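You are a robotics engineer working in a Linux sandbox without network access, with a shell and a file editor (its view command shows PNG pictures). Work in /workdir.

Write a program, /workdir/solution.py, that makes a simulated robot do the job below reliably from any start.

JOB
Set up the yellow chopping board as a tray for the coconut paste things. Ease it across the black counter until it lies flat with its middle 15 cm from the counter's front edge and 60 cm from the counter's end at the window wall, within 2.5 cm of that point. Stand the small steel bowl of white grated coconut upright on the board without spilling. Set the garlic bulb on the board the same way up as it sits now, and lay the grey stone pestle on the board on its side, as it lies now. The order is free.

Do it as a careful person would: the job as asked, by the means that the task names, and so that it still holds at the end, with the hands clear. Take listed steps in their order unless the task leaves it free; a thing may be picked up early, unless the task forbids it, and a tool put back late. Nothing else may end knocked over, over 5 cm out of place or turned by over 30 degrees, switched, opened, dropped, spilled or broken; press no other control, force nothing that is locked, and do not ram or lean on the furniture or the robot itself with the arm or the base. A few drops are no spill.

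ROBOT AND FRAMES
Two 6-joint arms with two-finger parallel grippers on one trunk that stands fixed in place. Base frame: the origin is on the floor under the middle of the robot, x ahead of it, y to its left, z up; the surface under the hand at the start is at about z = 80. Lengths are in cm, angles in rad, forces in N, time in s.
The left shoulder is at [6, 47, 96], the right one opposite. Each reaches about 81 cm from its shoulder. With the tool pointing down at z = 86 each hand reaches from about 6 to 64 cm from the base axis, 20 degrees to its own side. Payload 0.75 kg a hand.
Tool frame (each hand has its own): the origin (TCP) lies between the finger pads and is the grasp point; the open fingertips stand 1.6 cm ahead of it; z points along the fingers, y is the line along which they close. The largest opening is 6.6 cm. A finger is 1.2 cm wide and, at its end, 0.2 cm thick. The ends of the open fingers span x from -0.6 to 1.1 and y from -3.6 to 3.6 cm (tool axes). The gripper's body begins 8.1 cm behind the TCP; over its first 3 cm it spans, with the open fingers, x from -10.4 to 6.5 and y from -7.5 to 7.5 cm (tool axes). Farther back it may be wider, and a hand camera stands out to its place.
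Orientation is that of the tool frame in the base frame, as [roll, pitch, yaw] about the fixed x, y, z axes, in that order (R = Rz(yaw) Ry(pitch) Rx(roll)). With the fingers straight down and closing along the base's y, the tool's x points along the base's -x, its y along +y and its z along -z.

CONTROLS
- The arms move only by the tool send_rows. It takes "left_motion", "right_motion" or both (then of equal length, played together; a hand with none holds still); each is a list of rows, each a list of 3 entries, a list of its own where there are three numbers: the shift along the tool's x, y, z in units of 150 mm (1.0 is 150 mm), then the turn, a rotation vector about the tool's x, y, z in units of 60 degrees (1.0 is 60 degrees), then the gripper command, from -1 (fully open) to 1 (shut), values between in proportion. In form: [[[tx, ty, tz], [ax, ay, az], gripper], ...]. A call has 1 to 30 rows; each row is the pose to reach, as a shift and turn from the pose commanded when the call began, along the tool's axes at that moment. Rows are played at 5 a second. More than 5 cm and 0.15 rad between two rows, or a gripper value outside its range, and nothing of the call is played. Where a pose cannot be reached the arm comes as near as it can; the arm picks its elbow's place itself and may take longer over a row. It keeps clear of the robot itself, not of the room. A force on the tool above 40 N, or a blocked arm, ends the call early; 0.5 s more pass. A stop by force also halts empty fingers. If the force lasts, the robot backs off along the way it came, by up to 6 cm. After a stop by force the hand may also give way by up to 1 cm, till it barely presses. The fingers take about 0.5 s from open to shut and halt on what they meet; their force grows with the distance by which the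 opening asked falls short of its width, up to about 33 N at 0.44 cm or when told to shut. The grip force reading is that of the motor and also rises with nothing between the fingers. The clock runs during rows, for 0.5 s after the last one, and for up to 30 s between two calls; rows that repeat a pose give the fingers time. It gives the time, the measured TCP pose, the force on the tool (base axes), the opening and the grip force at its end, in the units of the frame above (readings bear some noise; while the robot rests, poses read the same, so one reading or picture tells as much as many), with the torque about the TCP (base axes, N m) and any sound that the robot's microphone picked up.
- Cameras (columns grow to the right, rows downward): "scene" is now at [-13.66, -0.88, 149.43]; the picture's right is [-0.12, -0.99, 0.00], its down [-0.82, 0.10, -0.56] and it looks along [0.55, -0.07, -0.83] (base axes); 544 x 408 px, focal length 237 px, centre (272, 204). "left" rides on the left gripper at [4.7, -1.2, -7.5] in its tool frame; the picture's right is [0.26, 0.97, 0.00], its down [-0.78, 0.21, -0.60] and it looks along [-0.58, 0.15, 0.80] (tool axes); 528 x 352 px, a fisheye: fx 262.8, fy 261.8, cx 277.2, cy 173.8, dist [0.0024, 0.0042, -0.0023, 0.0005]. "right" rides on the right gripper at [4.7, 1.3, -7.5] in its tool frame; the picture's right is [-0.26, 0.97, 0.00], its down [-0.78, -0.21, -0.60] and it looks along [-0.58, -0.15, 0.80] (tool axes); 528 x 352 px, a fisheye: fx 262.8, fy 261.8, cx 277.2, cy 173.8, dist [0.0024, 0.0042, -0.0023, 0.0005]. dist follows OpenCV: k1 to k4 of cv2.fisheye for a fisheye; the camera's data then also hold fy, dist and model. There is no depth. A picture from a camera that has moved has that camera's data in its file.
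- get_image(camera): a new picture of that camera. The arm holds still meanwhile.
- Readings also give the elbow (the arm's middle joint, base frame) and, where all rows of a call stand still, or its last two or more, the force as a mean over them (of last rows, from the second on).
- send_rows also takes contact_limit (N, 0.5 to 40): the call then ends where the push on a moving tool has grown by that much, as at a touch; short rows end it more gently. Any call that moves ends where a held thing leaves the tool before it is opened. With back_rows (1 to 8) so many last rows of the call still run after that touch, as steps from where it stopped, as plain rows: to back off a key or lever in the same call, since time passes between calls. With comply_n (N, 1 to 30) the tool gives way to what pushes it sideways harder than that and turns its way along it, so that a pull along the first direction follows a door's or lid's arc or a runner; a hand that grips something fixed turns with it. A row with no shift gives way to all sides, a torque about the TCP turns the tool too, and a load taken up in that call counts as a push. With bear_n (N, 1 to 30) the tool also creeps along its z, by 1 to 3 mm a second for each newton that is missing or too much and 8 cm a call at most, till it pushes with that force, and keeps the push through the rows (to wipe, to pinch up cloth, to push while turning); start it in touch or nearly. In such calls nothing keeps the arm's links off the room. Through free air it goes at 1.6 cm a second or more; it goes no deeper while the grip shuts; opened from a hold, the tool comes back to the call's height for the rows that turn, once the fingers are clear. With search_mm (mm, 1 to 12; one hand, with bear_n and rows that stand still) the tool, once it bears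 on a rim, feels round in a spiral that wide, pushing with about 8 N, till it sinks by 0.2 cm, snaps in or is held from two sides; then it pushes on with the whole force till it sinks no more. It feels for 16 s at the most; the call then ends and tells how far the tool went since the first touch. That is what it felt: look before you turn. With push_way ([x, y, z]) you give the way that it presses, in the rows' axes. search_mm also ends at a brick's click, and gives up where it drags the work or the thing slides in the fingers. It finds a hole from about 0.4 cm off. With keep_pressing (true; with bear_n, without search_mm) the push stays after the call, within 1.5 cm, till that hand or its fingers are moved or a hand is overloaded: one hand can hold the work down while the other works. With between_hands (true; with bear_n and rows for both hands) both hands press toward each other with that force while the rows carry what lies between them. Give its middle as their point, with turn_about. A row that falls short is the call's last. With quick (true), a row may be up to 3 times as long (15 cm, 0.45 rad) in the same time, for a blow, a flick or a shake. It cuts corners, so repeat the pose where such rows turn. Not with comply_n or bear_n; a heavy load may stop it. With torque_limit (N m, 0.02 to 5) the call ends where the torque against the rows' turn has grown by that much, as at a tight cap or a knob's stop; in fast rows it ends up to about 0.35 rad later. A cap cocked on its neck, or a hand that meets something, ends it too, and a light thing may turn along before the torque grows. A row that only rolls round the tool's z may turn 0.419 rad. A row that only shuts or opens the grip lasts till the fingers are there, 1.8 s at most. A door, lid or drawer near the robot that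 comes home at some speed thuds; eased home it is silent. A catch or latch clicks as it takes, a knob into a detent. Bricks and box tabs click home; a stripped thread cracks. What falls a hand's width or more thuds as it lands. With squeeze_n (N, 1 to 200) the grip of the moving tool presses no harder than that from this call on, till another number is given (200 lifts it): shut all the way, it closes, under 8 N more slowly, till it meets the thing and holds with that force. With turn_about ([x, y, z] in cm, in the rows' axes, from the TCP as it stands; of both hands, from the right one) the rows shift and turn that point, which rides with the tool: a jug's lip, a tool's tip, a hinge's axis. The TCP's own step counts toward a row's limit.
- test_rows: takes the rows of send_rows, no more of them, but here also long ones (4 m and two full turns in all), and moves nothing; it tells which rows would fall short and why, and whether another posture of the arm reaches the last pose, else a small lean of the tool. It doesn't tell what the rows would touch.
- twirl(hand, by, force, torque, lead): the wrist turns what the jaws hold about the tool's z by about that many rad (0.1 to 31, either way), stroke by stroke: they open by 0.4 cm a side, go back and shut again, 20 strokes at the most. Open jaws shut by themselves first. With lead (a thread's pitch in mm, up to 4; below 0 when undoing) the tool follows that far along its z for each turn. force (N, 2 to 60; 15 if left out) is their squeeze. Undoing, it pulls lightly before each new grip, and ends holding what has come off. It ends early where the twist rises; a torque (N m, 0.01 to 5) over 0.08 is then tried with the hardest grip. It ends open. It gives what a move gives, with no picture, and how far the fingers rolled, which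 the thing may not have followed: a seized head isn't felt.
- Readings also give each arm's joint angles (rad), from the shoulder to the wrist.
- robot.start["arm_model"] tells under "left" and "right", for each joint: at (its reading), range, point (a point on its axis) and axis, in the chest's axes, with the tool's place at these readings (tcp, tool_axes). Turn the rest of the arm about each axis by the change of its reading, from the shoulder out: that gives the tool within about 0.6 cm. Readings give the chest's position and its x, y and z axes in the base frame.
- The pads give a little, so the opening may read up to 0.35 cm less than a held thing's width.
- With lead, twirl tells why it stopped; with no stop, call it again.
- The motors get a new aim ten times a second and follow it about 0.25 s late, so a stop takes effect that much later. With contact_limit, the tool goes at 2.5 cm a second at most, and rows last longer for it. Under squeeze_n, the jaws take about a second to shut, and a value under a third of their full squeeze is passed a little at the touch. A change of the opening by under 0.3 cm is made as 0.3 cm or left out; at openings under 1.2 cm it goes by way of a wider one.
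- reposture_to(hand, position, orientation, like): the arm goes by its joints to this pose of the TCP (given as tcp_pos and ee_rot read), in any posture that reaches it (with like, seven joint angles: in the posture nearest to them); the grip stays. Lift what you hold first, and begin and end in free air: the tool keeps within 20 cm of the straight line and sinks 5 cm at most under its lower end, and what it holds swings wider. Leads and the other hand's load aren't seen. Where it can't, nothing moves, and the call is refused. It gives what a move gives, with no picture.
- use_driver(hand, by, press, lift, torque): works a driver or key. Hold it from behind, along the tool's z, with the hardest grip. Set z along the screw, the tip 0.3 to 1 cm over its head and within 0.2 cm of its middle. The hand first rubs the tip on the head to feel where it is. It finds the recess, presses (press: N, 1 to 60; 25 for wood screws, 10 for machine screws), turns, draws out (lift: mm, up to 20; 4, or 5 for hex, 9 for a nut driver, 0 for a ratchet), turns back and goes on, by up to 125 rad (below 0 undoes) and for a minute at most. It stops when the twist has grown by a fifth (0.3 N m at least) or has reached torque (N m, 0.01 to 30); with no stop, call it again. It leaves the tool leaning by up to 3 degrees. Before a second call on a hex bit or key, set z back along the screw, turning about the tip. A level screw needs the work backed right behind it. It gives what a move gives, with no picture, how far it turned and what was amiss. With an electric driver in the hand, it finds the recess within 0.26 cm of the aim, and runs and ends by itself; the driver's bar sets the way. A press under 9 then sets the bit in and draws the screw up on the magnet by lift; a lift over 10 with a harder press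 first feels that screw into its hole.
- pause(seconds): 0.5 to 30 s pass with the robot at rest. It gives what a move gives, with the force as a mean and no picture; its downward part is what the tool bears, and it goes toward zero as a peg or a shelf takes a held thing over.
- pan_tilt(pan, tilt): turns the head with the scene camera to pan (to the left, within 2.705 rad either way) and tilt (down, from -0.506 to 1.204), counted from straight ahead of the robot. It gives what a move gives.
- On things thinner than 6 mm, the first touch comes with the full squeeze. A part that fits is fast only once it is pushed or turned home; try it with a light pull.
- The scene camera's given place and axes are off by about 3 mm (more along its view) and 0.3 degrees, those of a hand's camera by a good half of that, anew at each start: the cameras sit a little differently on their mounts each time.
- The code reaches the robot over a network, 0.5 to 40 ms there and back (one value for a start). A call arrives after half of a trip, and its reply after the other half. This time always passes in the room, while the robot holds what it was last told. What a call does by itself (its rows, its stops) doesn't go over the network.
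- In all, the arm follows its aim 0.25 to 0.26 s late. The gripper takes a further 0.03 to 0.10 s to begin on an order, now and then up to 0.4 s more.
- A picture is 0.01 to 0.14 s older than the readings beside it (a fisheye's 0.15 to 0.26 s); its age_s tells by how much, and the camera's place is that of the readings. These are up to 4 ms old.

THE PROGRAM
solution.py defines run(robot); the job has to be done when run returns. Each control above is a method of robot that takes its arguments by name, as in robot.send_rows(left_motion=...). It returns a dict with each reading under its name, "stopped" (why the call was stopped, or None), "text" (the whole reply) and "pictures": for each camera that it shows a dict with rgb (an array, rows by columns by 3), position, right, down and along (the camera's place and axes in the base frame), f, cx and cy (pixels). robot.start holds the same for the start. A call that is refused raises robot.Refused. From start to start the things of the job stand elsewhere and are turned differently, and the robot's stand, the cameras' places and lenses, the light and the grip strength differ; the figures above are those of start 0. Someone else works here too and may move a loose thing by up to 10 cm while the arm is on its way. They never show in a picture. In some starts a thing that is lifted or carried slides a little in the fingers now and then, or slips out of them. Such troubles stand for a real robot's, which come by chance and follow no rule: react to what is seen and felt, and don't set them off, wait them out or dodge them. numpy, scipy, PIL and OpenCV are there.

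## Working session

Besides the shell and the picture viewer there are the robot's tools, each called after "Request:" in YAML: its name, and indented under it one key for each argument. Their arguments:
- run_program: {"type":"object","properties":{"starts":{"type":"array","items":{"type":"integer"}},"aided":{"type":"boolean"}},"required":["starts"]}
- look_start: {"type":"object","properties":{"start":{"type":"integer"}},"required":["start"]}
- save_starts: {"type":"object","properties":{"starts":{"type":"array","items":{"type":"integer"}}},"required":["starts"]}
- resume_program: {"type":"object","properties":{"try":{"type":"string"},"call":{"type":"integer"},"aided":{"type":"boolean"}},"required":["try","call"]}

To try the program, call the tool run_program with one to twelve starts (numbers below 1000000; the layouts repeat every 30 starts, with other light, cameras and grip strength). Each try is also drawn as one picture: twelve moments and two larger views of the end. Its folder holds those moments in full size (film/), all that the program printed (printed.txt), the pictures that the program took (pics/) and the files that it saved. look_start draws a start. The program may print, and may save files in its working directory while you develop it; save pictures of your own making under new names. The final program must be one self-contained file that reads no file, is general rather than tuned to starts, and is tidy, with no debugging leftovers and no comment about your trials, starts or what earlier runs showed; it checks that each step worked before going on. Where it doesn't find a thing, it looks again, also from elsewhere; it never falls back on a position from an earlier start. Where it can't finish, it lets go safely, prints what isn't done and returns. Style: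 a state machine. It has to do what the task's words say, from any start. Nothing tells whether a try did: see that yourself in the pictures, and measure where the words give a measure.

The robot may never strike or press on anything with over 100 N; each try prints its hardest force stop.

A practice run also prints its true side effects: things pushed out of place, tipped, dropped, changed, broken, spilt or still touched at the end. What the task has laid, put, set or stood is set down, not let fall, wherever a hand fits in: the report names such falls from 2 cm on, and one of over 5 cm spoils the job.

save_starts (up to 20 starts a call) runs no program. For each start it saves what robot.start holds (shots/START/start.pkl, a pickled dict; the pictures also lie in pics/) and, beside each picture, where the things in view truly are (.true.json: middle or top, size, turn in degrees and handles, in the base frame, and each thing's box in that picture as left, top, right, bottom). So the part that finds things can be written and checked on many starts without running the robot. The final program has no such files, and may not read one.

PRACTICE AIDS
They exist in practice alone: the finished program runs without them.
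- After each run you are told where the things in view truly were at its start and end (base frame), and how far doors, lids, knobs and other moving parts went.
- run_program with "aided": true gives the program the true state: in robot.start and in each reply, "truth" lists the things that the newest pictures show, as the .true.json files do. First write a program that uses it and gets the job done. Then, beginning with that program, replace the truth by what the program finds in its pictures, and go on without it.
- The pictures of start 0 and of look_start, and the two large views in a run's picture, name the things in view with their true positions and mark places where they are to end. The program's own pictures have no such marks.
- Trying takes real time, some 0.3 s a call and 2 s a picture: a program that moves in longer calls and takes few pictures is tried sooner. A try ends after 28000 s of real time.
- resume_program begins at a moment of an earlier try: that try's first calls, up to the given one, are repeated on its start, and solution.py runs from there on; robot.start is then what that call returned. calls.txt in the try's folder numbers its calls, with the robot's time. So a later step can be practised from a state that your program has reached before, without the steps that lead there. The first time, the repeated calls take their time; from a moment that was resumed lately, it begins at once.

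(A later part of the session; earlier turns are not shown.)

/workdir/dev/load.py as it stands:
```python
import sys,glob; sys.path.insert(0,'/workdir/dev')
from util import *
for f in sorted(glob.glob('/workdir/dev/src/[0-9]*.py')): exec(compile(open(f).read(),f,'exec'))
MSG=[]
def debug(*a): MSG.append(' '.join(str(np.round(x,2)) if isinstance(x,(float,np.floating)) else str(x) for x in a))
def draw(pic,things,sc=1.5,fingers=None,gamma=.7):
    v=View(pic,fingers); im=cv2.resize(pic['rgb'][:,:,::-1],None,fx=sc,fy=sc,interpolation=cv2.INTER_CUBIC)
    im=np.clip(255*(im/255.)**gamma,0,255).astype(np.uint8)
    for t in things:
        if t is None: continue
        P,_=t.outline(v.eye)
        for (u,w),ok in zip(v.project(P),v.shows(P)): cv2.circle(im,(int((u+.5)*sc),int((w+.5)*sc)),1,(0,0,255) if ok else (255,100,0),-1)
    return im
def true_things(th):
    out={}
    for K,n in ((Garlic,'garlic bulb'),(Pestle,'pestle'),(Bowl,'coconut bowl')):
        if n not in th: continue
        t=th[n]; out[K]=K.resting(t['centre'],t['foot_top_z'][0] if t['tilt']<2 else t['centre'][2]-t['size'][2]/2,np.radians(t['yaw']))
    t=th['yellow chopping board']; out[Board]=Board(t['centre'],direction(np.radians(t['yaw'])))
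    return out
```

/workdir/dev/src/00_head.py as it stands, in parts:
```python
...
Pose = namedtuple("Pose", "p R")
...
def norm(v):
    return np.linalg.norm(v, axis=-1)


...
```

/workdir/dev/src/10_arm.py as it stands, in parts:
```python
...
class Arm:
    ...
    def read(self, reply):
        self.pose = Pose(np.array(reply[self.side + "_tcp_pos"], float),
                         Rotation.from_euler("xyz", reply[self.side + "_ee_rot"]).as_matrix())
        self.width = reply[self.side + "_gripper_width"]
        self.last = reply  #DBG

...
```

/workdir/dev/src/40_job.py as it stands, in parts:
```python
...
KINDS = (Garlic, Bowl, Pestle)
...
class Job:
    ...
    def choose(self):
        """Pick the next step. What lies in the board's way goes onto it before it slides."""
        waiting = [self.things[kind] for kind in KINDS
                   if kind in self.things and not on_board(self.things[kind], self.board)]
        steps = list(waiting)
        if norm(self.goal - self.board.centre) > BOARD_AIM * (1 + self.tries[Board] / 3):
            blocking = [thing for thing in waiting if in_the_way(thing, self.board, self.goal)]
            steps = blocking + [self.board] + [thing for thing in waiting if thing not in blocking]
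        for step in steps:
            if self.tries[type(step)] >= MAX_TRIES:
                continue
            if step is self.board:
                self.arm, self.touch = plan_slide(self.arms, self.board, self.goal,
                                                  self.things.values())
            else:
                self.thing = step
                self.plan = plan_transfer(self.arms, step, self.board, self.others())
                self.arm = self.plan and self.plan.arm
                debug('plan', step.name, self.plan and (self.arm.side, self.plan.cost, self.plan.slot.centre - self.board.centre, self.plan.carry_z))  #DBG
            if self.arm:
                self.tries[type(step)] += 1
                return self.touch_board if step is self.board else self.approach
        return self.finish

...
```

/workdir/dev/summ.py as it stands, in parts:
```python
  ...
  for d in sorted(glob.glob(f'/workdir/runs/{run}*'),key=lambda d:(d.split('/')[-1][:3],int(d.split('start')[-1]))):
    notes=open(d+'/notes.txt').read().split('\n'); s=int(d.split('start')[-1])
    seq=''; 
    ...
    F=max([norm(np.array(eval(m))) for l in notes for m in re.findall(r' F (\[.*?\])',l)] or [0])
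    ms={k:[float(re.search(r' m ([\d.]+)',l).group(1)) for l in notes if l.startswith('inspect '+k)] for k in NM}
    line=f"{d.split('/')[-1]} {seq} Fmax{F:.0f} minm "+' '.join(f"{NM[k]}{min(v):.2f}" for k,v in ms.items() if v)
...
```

Request:
run_program:
  starts: [4,5,7,8,9,13,16,19]
  aided: true

```text
start 4: the program ran to its end; ended at 142 s after 95 calls; force stops 0; side effects: none; picture: runs/011_start4/film.png
truly, at the start (base frame, cm): yellow chopping board middle [38.6, 10.2, 80.4], turned 0.0 degrees; counter front strip top [43.0, 40.0, 80.0], turned -90.0 degrees; coconut bowl middle [58.5, -29.8, 82.1], turned 115.0 degrees; garlic bulb middle [57.6, 6.7, 82.1], turned -152.0 degrees; pestle middle [44.8, 34.2, 81.9], turned -124.0 degrees; serving spoon middle [58.9, 30.0, 81.1], turned 86.0 degrees; right burner knob middle [70.7, 20.6, 86.8], turned to 0.0 degrees (shut 0.0, open 180.0); trivet middle [39.9, -49.0, 80.9], turned -90.0 degrees
truly, at the end (base frame, cm): yellow chopping board middle [44.7, -5.4, 80.4], turned 0.0 degrees; counter front strip top [43.0, 40.0, 80.0], turned -90.0 degrees; coconut bowl middle [43.3, -13.3, 83.0], turned 140.0 degrees; garlic bulb middle [50.4, -5.8, 83.0], turned -123.0 degrees; pestle middle [45.5, 3.6, 82.8], turned 179.0 degrees; trivet middle [39.9, -49.0, 80.9], turned -90.0 degrees; blender plug middle [60.0, -63.8, 96.0], turned -180.0 degrees; serving spoon middle [58.9, 30.0, 81.1], turned 86.0 degrees; blender speed dial middle [70.7, -46.0, 88.5], turned to 0.0 degrees (shut 0.0, open 120.0); left burner knob middle [70.7, 55.0, 86.8], turned to 0.0 degrees (shut 0.0, open 180.0); blender cord middle [69.6, -58.7, 82.4]; grocery cupboard drawer middle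 [59.3, -40.0, 67.8], slid to 0.0 (shut 0.0, open 59.5)
truly, parts that move: right burner knob turns from 0 (shut) to 180 (open) degrees: 0 at the start, 0 to 0 on the way, 0 at the end; left burner knob turns from 0 (shut) to 180 (open) degrees: 0 at the start, 0 to 0 on the way, 0 at the end; grocery cupboard drawer slides from 0 (shut) to 595 (open) mm: 0 at the start, 0 to 0 on the way, 0 at the end; blender speed dial turns from 0 (shut) to 120 (open) degrees: 0 at the start, 0 to 0 on the way, 0 at the end; right vessel cupboard door turns from 0 (shut) to 108 (open) degrees: 0 at the start, 0 to 0 on the way, 0 at the end
The tray is set.

start 5: the program ran to its end; ended at 138 s after 97 calls; force stops 0; side effects: none; picture: runs/011_start5/film.png
truly, at the start (base frame, cm): yellow chopping board middle [33.7, -12.5, 80.4], turned 0.0 degrees; counter front strip top [38.0, 40.0, 80.0], turned -90.0 degrees; coconut bowl middle [55.8, -27.6, 82.1], turned 78.0 degrees; garlic bulb middle [53.1, -11.9, 82.1], turned -180.0 degrees; pestle middle [30.3, 24.3, 81.9], turned 134.0 degrees; trivet middle [35.7, -49.0, 80.9], turned -90.0 degrees; right burner knob middle [65.7, 20.6, 86.8], turned to 0.0 degrees (shut 0.0, open 180.0)
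truly, at the end (base frame, cm): yellow chopping board middle [40.1, -5.0, 80.4], turned 1.0 degrees; counter front strip top [38.0, 40.0, 80.0], turned -90.0 degrees; coconut bowl middle [39.4, -13.0, 83.0], turned 107.0 degrees; garlic bulb middle [46.7, -4.3, 83.0], turned 171.0 degrees; pestle middle [40.7, 4.4, 82.8], turned -178.0 degrees; trivet middle [35.7, -49.0, 80.9], turned -90.0 degrees; blender plug middle [55.0, -63.8, 96.0], turned 180.0 degrees; serving spoon middle [54.7, 30.0, 81.1], turned 86.0 degrees; blender speed dial middle [65.7, -46.0, 88.5], turned to 0.0 degrees (shut 0.0, open 120.0); left burner knob middle [65.7, 55.0, 86.8], turned to 0.0 degrees (shut 0.0, open 180.0); blender cord middle [64.6, -58.7, 82.4]; grocery cupboard drawer middle [54.3, -40.0, 67.8], slid to 0.0 (shut 0.0, open 59.5); small steel bowl middle [72.1, 43.4, 93.3], turned -90.0 degrees; wooden spatula middle [72.4, 53.9, 99.5], turned 39.0 degrees; blender jug middle [75.0, -48.5, 105.3], turned -90.0 degrees
truly, parts that move: right burner knob turns from 0 (shut) to 180 (open) degrees: 0 at the start, 0 to 0 on the way, 0 at the end; left burner knob turns from 0 (shut) to 180 (open) degrees: 0 at the start, 0 to 0 on the way, 0 at the end; blender speed dial turns from 0 (shut) to 120 (open) degrees: 0 at the start, 0 to 0 on the way, 0 at the end; grocery cupboard drawer slides from 0 (shut) to 595 (open) mm: 0 at the start, 0 to 0 on the way, 0 at the end
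The tray is set.

start 7: the program ran to its end; ended at 141 s after 94 calls; force stops 0; side effects: none; picture: runs/011_start7/film.png
truly, at the start (base frame, cm): yellow chopping board middle [33.8, 3.3, 80.4], turned 0.0 degrees; counter front strip top [38.0, 40.0, 80.0], turned -90.0 degrees; coconut bowl middle [43.6, -31.0, 82.1], turned -103.0 degrees; garlic bulb middle [55.4, 10.4, 82.1], turned 115.0 degrees; pestle middle [35.5, 38.3, 81.9], turned -116.0 degrees; green plastic basin middle [70.7, -7.5, 85.6], turned -90.0 degrees; potato middle [72.9, -4.5, 82.5], turned -70.0 degrees; right burner knob middle [65.7, 20.6, 86.8], turned to 0.0 degrees (shut 0.0, open 180.0); trivet middle [35.2, -49.0, 80.9], turned -90.0 degrees
truly, at the end (base frame, cm): yellow chopping board middle [39.8, -5.6, 80.4], turned 0.0 degrees; counter front strip top [38.0, 40.0, 80.0], turned -90.0 degrees; coconut bowl middle [38.0, -12.2, 83.0], turned -69.0 degrees; garlic bulb middle [46.0, -4.9, 83.0], turned 99.0 degrees; pestle middle [39.8, 4.4, 82.8], turned 180.0 degrees; trivet middle [35.2, -49.0, 80.9], turned -90.0 degrees; blender plug middle [55.0, -63.8, 96.0], turned 180.0 degrees; serving spoon middle [54.2, 30.0, 81.1], turned 86.0 degrees; blender speed dial middle [65.7, -46.0, 88.5], turned to 0.0 degrees (shut 0.0, open 120.0); left burner knob middle [65.7, 55.0, 86.8], turned to 0.0 degrees (shut 0.0, open 180.0); blender cord middle [64.6, -58.7, 82.4]; grocery cupboard drawer middle [54.3, -40.0, 67.8], slid to 0.0 (shut 0.0, open 59.5); small steel bowl middle [72.1, 43.4, 93.3], turned -90.0 degrees; wooden spatula middle [72.4, 53.9, 99.5], turned 39.0 degrees; blender jug middle [75.0, -48.5, 105.3], turned -90.0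 degrees
truly, parts that move: right burner knob turns from 0 (shut) to 180 (open) degrees: 0 at the start, 0 to 0 on the way, 0 at the end; left burner knob turns from 0 (shut) to 180 (open) degrees: 0 at the start, 0 to 0 on the way, 0 at the end; blender speed dial turns from 0 (shut) to 120 (open) degrees: 0 at the start, 0 to 0 on the way, 0 at the end; grocery cupboard drawer slides from 0 (shut) to 595 (open) mm: 0 at the start, 0 to 0 on the way, 0 at the end; right vessel cupboard door turns from 0 (shut) to 108 (open) degrees: 0 at the start, 0 to 0 on the way, 0 at the end
The tray is set.

start 8: the program ran to its end; ended at 138 s after 94 calls; force stops 0; side effects: none; picture: runs/011_start8/film.png
truly, at the start (base frame, cm): yellow chopping board middle [32.7, 2.7, 80.4], turned 0.0 degrees; counter front strip top [38.0, 40.0, 80.0], turned -90.0 degrees; coconut bowl middle [33.3, -30.5, 82.1], turned 83.0 degrees; garlic bulb middle [54.9, 11.2, 82.1], turned 163.0 degrees; pestle middle [37.9, 34.7, 81.9], turned 44.0 degrees; green plastic basin middle [71.7, -7.5, 85.6], turned -90.0 degrees; potato middle [73.9, -4.5, 82.5], turned -70.0 degrees; trivet middle [36.2, -49.0, 80.9], turned -90.0 degrees; right burner knob middle [65.7, 20.6, 86.8], turned to 0.0 degrees (shut 0.0, open 180.0)
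truly, at the end (base frame, cm): yellow chopping board middle [39.6, -4.7, 80.4], turned 0.0 degrees; counter front strip top [38.0, 40.0, 80.0], turned -90.0 degrees; coconut bowl middle [37.5, -11.9, 83.0], turned 103.0 degrees; garlic bulb middle [46.3, -3.8, 83.0], turned 163.0 degrees; pestle middle [38.8, 5.4, 82.8], turned 0.0 degrees; trivet middle [36.2, -49.0, 80.9], turned -90.0 degrees; blender plug middle [55.0, -63.8, 96.0], turned -180.0 degrees; serving spoon middle [55.2, 30.0, 81.1], turned 86.0 degrees; blender speed dial middle [65.7, -46.0, 88.5], turned to 0.0 degrees (shut 0.0, open 120.0); left burner knob middle [65.7, 55.0, 86.8], turned to 0.0 degrees (shut 0.0, open 180.0); blender cord middle [64.6, -58.7, 82.4]; grocery cupboard drawer middle [54.3, -40.0, 67.8], slid to 0.0 (shut 0.0, open 59.5); small steel bowl middle [72.1, 43.4, 93.3], turned -90.0 degrees; wooden spatula middle [72.4, 53.9, 99.5], turned 39.0 degrees; blender jug middle [75.0, -48.5, 105.3], turned -90.0 degrees
truly, parts that move: right burner knob turns from 0 (shut) to 180 (open) degrees: 0 at the start, 0 to 0 on the way, 0 at the end; blender speed dial turns from 0 (shut) to 120 (open) degrees: 0 at the start, 0 to 0 on the way, 0 at the end; grocery cupboard drawer slides from 0 (shut) to 595 (open) mm: 0 at the start, 0 to 0 on the way, 0 at the end; left burner knob turns from 0 (shut) to 180 (open) degrees: 0 at the start, 0 to 0 on the way, 0 at the end
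The tray is set.

start 9: the program ran to its end; ended at 136 s after 94 calls; force stops 0; side effects: none; picture: runs/011_start9/film.png
truly, at the start (base frame, cm): yellow chopping board middle [33.0, -9.4, 80.4], turned 0.0 degrees; counter front strip top [38.0, 35.0, 80.0], turned -90.0 degrees; coconut bowl middle [38.5, -36.6, 82.1], turned 113.0 degrees; garlic bulb middle [47.8, 4.1, 82.1], turned 81.0 degrees; pestle middle [42.0, 22.7, 81.9], turned 152.0 degrees; right burner knob middle [65.7, 15.6, 86.8], turned to 0.0 degrees (shut 0.0, open 180.0); serving spoon middle [54.8, 25.0, 81.1], turned 86.0 degrees; green plastic basin middle [71.3, -12.5, 85.6], turned -90.0 degrees
truly, at the end (base frame, cm): yellow chopping board middle [40.1, -9.8, 80.4], turned 1.0 degrees; counter front strip top [38.0, 35.0, 80.0], turned -90.0 degrees; coconut bowl middle [38.8, -17.2, 83.0], turned 141.0 degrees; garlic bulb middle [47.1, -8.9, 83.0], turned 68.0 degrees; pestle middle [41.3, 0.0, 82.8], turned 171.0 degrees; trivet middle [35.8, -54.0, 80.9], turned -90.0 degrees; blender plug middle [55.0, -68.8, 96.0], turned 180.0 degrees; serving spoon middle [54.8, 25.0, 81.1], turned 86.0 degrees; blender speed dial middle [65.7, -51.0, 88.5], turned to 0.0 degrees (shut 0.0, open 120.0); left burner knob middle [65.7, 50.0, 86.8], turned to 0.0 degrees (shut 0.0, open 180.0); grocery cupboard drawer middle [54.3, -45.0, 67.8], slid to 0.0 (shut 0.0, open 59.5); wooden spatula middle [72.4, 48.9, 99.5], turned 39.0 degrees; blender cord middle [64.6, -63.7, 82.4]; small steel bowl middle [72.1, 38.4, 93.3], turned -90.0 degrees; blender jug middle [75.0, -53.5, 105.3], turned -90.0 degrees
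truly, parts that move: right burner knob turns from 0 (shut) to 180 (open) degrees: 0 at the start, 0 to 0 on the way, 0 at the end; left burner knob turns from 0 (shut) to 180 (open) degrees: 0 at the start, 0 to 0 on the way, 0 at the end; blender speed dial turns from 0 (shut) to 120 (open) degrees: 0 at the start, 0 to 0 on the way, 0 at the end; grocery cupboard drawer slides from 0 (shut) to 595 (open) mm: 0 at the start, 0 to 0 on the way, 0 at the end
The tray is set.

start 13: the program ran to its end; ended at 142 s after 94 calls; force stops 0; side effects: none; picture: runs/011_start13/film.png
truly, at the start (base frame, cm): yellow chopping board middle [39.3, 1.4, 80.4], turned 0.0 degrees; counter front strip top [38.0, 35.0, 80.0], turned -90.0 degrees; coconut bowl middle [55.9, -39.4, 82.1], turned 53.0 degrees; garlic bulb middle [58.9, 4.8, 82.1], turned -140.0 degrees; pestle middle [32.1, 27.4, 81.9], turned 118.0 degrees; right burner knob middle [65.7, 15.6, 86.8], turned to 0.0 degrees (shut 0.0, open 180.0); serving spoon middle [57.0, 25.0, 81.1], turned 86.0 degrees; trivet middle [38.0, -54.0, 80.9], turned -90.0 degrees
truly, at the end (base frame, cm): yellow chopping board middle [39.6, -9.6, 80.4], turned 1.0 degrees; counter front strip top [38.0, 35.0, 80.0], turned -90.0 degrees; coconut bowl middle [38.3, -17.0, 83.0], turned 102.0 degrees; garlic bulb middle [45.0, -6.5, 83.0], turned -155.0 degrees; pestle middle [40.4, 2.2, 82.8], turned -177.0 degrees; trivet middle [38.0, -54.0, 80.9], turned -90.0 degrees; blender speed dial middle [65.7, -51.0, 88.5], turned to 0.0 degrees (shut 0.0, open 120.0); serving spoon middle [57.0, 25.0, 81.1], turned 86.0 degrees; left burner knob middle [65.7, 50.0, 86.8], turned to 0.0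 degrees (shut 0.0, open 180.0); grocery cupboard drawer middle [54.3, -45.0, 67.8], slid to 0.0 (shut 0.0, open 59.5); wooden spatula middle [72.4, 48.9, 99.5], turned 39.0 degrees; blender cord middle [64.6, -63.7, 82.4]; small steel bowl middle [72.1, 38.4, 93.3], turned -90.0 degrees; blender jug middle [75.0, -53.5, 105.3], turned -90.0 degrees
truly, parts that move: right burner knob turns from 0 (shut) to 180 (open) degrees: 0 at the start, 0 to 0 on the way, 0 at the end; blender speed dial turns from 0 (shut) to 120 (open) degrees: 0 at the start, 0 to 0 on the way, 0 at the end; grocery cupboard drawer slides from 0 (shut) to 595 (open) mm: 0 at the start, 0 to 0 on the way, 0 at the end; left burner knob turns from 0 (shut) to 180 (open) degrees: 0 at the start, 0 to 0 on the way, 0 at the end; right vessel cupboard door turns from 0 (shut) to 108 (open) degrees: 0 at the start, 0 to 0 on the way, 0 at the end
The tray is set.

start 16: the program ran to its end; ended at 145 s after 99 calls; force stops 0; side effects: none; picture: runs/011_start16/film.png
truly, at the start (base frame, cm): yellow chopping board middle [38.2, 0.2, 80.4], turned 0.0 degrees; counter front strip top [38.0, 35.0, 80.0], turned -90.0 degrees; coconut bowl middle [34.3, -34.2, 82.1], turned -38.0 degrees; garlic bulb middle [56.3, 5.4, 82.1], turned -165.0 degrees; pestle middle [31.9, 28.2, 81.9], turned -43.0 degrees; serving spoon middle [53.8, 25.0, 81.1], turned 86.0 degrees; green plastic basin middle [70.3, -12.5, 85.6], turned -90.0 degrees; trivet middle [34.8, -54.0, 80.9], turned -90.0 degrees; right burner knob middle [65.7, 15.6, 86.8], turned to 0.0 degrees (shut 0.0, open 180.0); blender speed dial middle [65.7, -51.0, 88.5], turned to 0.0 degrees (shut 0.0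, open 120.0); potato middle [72.5, -9.5, 82.5], turned -70.0 degrees; grocery cupboard drawer middle [54.3, -45.0, 67.8], slid to 0.0 (shut 0.0, open 59.5); blender jug middle [75.0, -53.5, 105.3], turned -90.0 degrees; blender lid middle [75.0, -51.0, 116.2], turned -90.0 degrees; blender middle [75.0, -51.0, 87.5], turned -90.0 degrees; blender plug middle [55.0, -68.8, 96.0], turned 180.0 degrees
truly, at the end (base frame, cm): yellow chopping board middle [39.5, -10.7, 80.4], turned 1.0 degrees; counter front strip top [38.0, 35.0, 80.0], turned -90.0 degrees; coconut bowl middle [37.7, -17.3, 83.0], turned -14.0 degrees; garlic bulb middle [44.7, -8.5, 83.0], turned -163.0 degrees; pestle middle [38.8, -0.8, 82.8], turned -17.0 degrees; trivet middle [34.8, -54.0, 80.9], turned -90.0 degrees; blender plug middle [55.0, -68.8, 96.0], turned 180.0 degrees; serving spoon middle [53.8, 25.0, 81.1], turned 86.0 degrees; blender speed dial middle [65.7, -51.0, 88.5], turned to 0.0 degrees (shut 0.0, open 120.0); left burner knob middle [65.7, 50.0, 86.8], turned to 0.0 degrees (shut 0.0, open 180.0); grocery cupboard drawer middle [54.3, -45.0, 67.8], slid to 0.0 (shut 0.0, open 59.5); wooden spatula middle [72.4, 48.9, 99.5], turned 39.0 degrees; blender cord middle [64.6, -63.7, 82.4]; small steel bowl middle [72.1, 38.4, 93.3], turned -90.0 degrees; blender jug middle [75.0, -53.5, 105.3], turned -90.0 degrees
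truly, parts that move: right burner knob turns from 0 (shut) to 180 (open) degrees: 0 at the start, 0 to 0 on the way, 0 at the end; blender speed dial turns from 0 (shut) to 120 (open) degrees: 0 at the start, 0 to 0 on the way, 0 at the end; grocery cupboard drawer slides from 0 (shut) to 595 (open) mm: 0 at the start, 0 to 0 on the way, 0 at the end; left burner knob turns from 0 (shut) to 180 (open) degrees: 0 at the start, 0 to 0 on the way, 0 at the end; right vessel cupboard door turns from 0 (shut) to 108 (open) degrees: 0 at the start, 0 to 0 on the way, 0 at the end
The tray is set.

start 19: the program ran to its end; ended at 142 s after 97 calls; force stops 0; side effects: none; picture: runs/011_start19/film.png
truly, at the start (base frame, cm): yellow chopping board middle [37.3, 1.9, 80.4], turned 0.0 degrees; counter front strip top [38.0, 40.0, 80.0], turned -90.0 degrees; coconut bowl middle [50.2, -31.7, 82.1], turned 173.0 degrees; garlic bulb middle [60.0, 10.2, 82.1], turned 23.0 degrees; pestle middle [30.4, 22.9, 81.9], turned 12.0 degrees; right burner knob middle [65.7, 20.6, 86.8], turned to 0.0 degrees (shut 0.0, open 180.0); serving spoon middle [53.8, 30.0, 81.1], turned 86.0 degrees; green plastic basin middle [70.3, -7.5, 85.6], turned -90.0 degrees
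truly, at the end (base frame, cm): yellow chopping board middle [39.6, -5.1, 80.4], turned 0.0 degrees; counter front strip top [38.0, 40.0, 80.0], turned -90.0 degrees; coconut bowl middle [38.6, -12.4, 83.0], turned -146.0 degrees; garlic bulb middle [47.1, -4.5, 83.0], turned 23.0 degrees; pestle middle [40.5, 5.8, 82.8], turned -2.0 degrees; trivet middle [34.8, -49.0, 80.9], turned -90.0 degrees; blender plug middle [55.0, -63.8, 96.0], turned -180.0 degrees; serving spoon middle [53.8, 30.0, 81.1], turned 86.0 degrees; blender speed dial middle [65.7, -46.0, 88.5], turned to 0.0 degrees (shut 0.0, open 120.0); left burner knob middle [65.7, 55.0, 86.8], turned to 0.0 degrees (shut 0.0, open 180.0); blender cord middle [64.6, -58.7, 82.4]; grocery cupboard drawer middle [54.3, -40.0, 67.8], slid to 0.0 (shut 0.0, open 59.5); small steel bowl middle [72.1, 43.4, 93.3], turned -90.0 degrees; wooden spatula middle [72.4, 53.9, 99.5], turned 39.0 degrees; blender jug middle [75.0, -48.5, 105.3], turned -90.0 degrees
truly, parts that move: right burner knob turns from 0 (shut) to 180 (open) degrees: 0 at the start, 0 to 0 on the way, 0 at the end; left burner knob turns from 0 (shut) to 180 (open) degrees: 0 at the start, 0 to 0 on the way, 0 at the end; grocery cupboard drawer slides from 0 (shut) to 595 (open) mm: 0 at the start, 0 to 0 on the way, 0 at the end; blender speed dial turns from 0 (shut) to 120 (open) degrees: 0 at the start, 0 to 0 on the way, 0 at the end
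The tray is set.
```

```bash
cd /workdir/dev; python summ.py 011; cat > t_inhand.py <<'E'
"""true in-hand offsets (thing centre in tool frame) over the pictures in which it is held"""
exec(open('/workdir/dev/load.py').read())
import pickle
for run in sys.argv[1:]:
  for d in sorted(glob.glob(f'/workdir/runs/{run}*')):
    L=pickle.load(open(d+'/log.pkl','rb')); seq={}; 
    for i,e in enumerate(L):
        if e['camera']=='scene' or e['tag'] not in e['truth']: continue
        K={k.name:k for k in KINDS}[e['tag']]
        if K.widths[0]<e['width']<K.widths[1]:
            p=Pose(*e['pose']); t=e['truth'][e['tag']]; seq.setdefault(e['tag'],[]).append((i,(np.array(t['centre'])-p.p)@p.R,t['tilt'],e['width']))
    for k,v in seq.items():
        loc=np.array([x[1] for x in v]); dev=norm(loc-loc[0]).max()
        if dev>0.9 or max(x[2] for x in v)>5: print(d[-11:],k[:4],[(x[0],x[1].round(1).tolist(),x[2],x[3]) for x in v])
E
python t_inhand.py 010 011
```

```text
011_start4 GSCP Fmax23 minm g0.95 b0.85 p0.68 | board [-0.3 -0.4] y0 g[5.7 -0.4]t0/3 b[-1.4 -7.9]t0/3 p[0.8 9. ]t0/4
011_start5 GSCP Fmax34 minm g0.97 b0.78 p0.83 | board [0.1 0. ] y1 g[6.6 0.6]t0/0 b[-0.8 -8. ]t0/3 p[0.8 9.4]t0/1
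011_start7 SGCP Fmax24 minm g0.86 b0.80 p0.81 | board [-0.2 -0.6] y0 g[6.2 0.7]t0/0 b[-1.8 -6.6]t0/4 p[0. 10.]t0/6
011_start8 GSCP Fmax25 minm g0.82 b0.70 p0.86 | board [-0.4 0.3] y0 g[6.7 0.9]t0/1 b[-2.1 -7.2]t0/3 p[-0.8 10.1]t0/1
011_start9 GSCP Fmax25 minm g0.60 b0.69 p0.68 | board [0.1 0.2] y1 g[7. 0.8]t0/0 b[-1.4 -7.4]t0/2 p[1.4 9.8]t0/3
011_start13 SGCP Fmax25 minm g0.71 b0.51 p0.74 | board [-0.4 0.4] y1 g[5.5 3. ]t0/1 b[-1.4 -7.4]t0/1 p[1. 11.8]t0/3
011_start16 SGCP Fmax29 minm g0.75 b0.84 p0.84 | board [-0.5 -0.7] y1 g[5.2 2.1]t0/2 b[-1.9 -6.6]t0/4 p[-0.5 9.9]t0/4
011_start19 SGCP Fmax27 minm g0.75 b0.75 p0.51 | board [-0.4 -0.1] y0 g[7.5 0.6]t0/2 b[-1. -7.3]t0/3 p[0.9 10.9]t0/1
/010_start2 pest [(28, [-0.6, -0.7, 0.4], 0, 2.85), (29, [-0.8, -0.7, 0.4], 0, 2.85), (34, [-0.4, -0.9, 1.2], 162, 3.04), (35, [-0.4, -0.9, 1.3], 162, 3.06), (36, [-0.6, -0.9, 1.2], 162, 3.06), (38, [-0.6, -1.0, 1.2], 161, 3.06)]
011_start13 pest [(27, [-1.3, 0.2, 1.0], 3, 3.12), (28, [-1.3, 0.2, 0.9], 3, 3.12), (29, [-1.9, 0.9, 1.3], 1, 3.12), (31, [-1.9, 1.0, 1.3], 0, 3.04)]
/011_start4 garl [(4, [-0.8, -0.6, 0.4], 0, 4.25), (5, [-0.8, -0.6, 0.4], 0, 4.25), (6, [0.1, -1.2, 0.3], 3, 4.25), (8, [0.1, -1.2, 0.1], 0, 4.29)]
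/011_start7 pest [(27, [-0.8, 0.1, 0.5], 6, 3.05), (28, [-0.8, 0.0, 0.5], 5, 3.05), (29, [-0.8, -0.6, 0.3], 5, 3.05), (31, [-0.8, -0.6, 0.4], 4, 3.05)]
```

```bash
cd /workdir/dev; cat > t_cand.py <<'E'
exec(open('/workdir/dev/load.py').read())
import pickle,re
NAMES={k.name:k for k in KINDS}
T={k:[] for k in NAMES}; Fa={k:[] for k in NAMES}; AP={k:[] for k in NAMES}
for run in sys.argv[1:]:
  for d in sorted(glob.glob(f'/workdir/runs/{run}*')):
    L=pickle.load(open(d+'/log.pkl','rb')); st=''
    for l in open(d+'/notes.txt'):
        if l.startswith('PIC'): i=int(l.split()[1])
        if l.startswith('STATE'): st=l.split()[1]
        if l.startswith('inspect') and st=='approach':
            k=[k for k in NAMES if l.startswith('inspect '+k)][0]; dd=np.array(re.search(r' d \[(.*?)\]',l).group(1).split(),float)
            AP[k].append((float(re.search(r' m ([\d.]+)',l).group(1)),norm(dd)))
        if l.startswith('cand'):
            k=[k for k in NAMES if l.startswith('cand '+k)][0]; c=eval(l[len('cand '+k):])
            if k not in L[i]['truth']: continue
            t=np.array(L[i]['truth'][k]['centre'][:2]); good=[x for x in c if norm(t-x[0])<2.5]
            if not good: print('MISSED',d,i,k,c); continue
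            g=max(good,key=lambda x:x[1]); T[k].append((g[1],g[2],norm(t-g[0])))
            Fa[k]+=[(x[1],x[2],*x[0]) for x in c if norm(t-x[0])>=2.5]
    for k in NAMES:
        P=[(i,e['truth'][k]['centre']) for i,e in enumerate(L) if k in e['truth']]; first=[i for i,e in enumerate(L) if e['tag']==k][0]
        dev=max(norm(np.subtract(p,P[0][1])) for i,p in P if i<=first+2)
        if dev>.5: print('MOVED',d,k,round(dev,1))
for k in NAMES:
    t=np.array(T[k]); f=np.array(Fa[k]); a=np.array(AP[k])
    print(k,'true min m %.2f s %.2f m+s %.2f maxerr %.2f'%(t[:,0].min(),t[:,1].min(),(t[:,0]+t[:,1]).min(),t[:,2].max()),'| false max m %.2f s %.2f'%(f[:,0].max(),f[:,1].max()),f[np.argsort(-f[:,0]-f[:,1])[:3]].tolist(),'| approach min m',np.sort(a[:,0])[:4],'max d',a[:,1].max().round(1))
E
python t_cand.py 008 010 011
```

```text
garlic bulb true min m 0.69 s 0.93 m+s 1.67 maxerr 0.95 | false max m 0.86 s 0.81 [[0.84, 0.65, 61.5, 37.3], [0.83, 0.65, 61.6, 37.4], [0.82, 0.66, 61.6, 37.3]] | approach min m [0.86 0.93 0.95 0.95] max d 1.5
coconut bowl true min m 0.69 s 0.89 m+s 1.59 maxerr 0.81 | false max m 0.39 s 0.58 [[0.39, 0.58, 70.1, -46.2], [0.38, 0.58, 70.2, -46.2], [0.38, 0.58, 70.2, -46.2]] | approach min m [0.75 0.76 0.79 0.8 ] max d 1.1
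pestle true min m 0.64 s 0.75 m+s 1.45 maxerr 1.36 | false max m 0.51 s 0.89 [[0.32, 0.87, 22.0, -65.0], [0.33, 0.85, 22.0, -64.9], [0.29, 0.88, 22.0, -65.0]] | approach min m [0.79 0.85 0.86 0.86] max d 2.3
```

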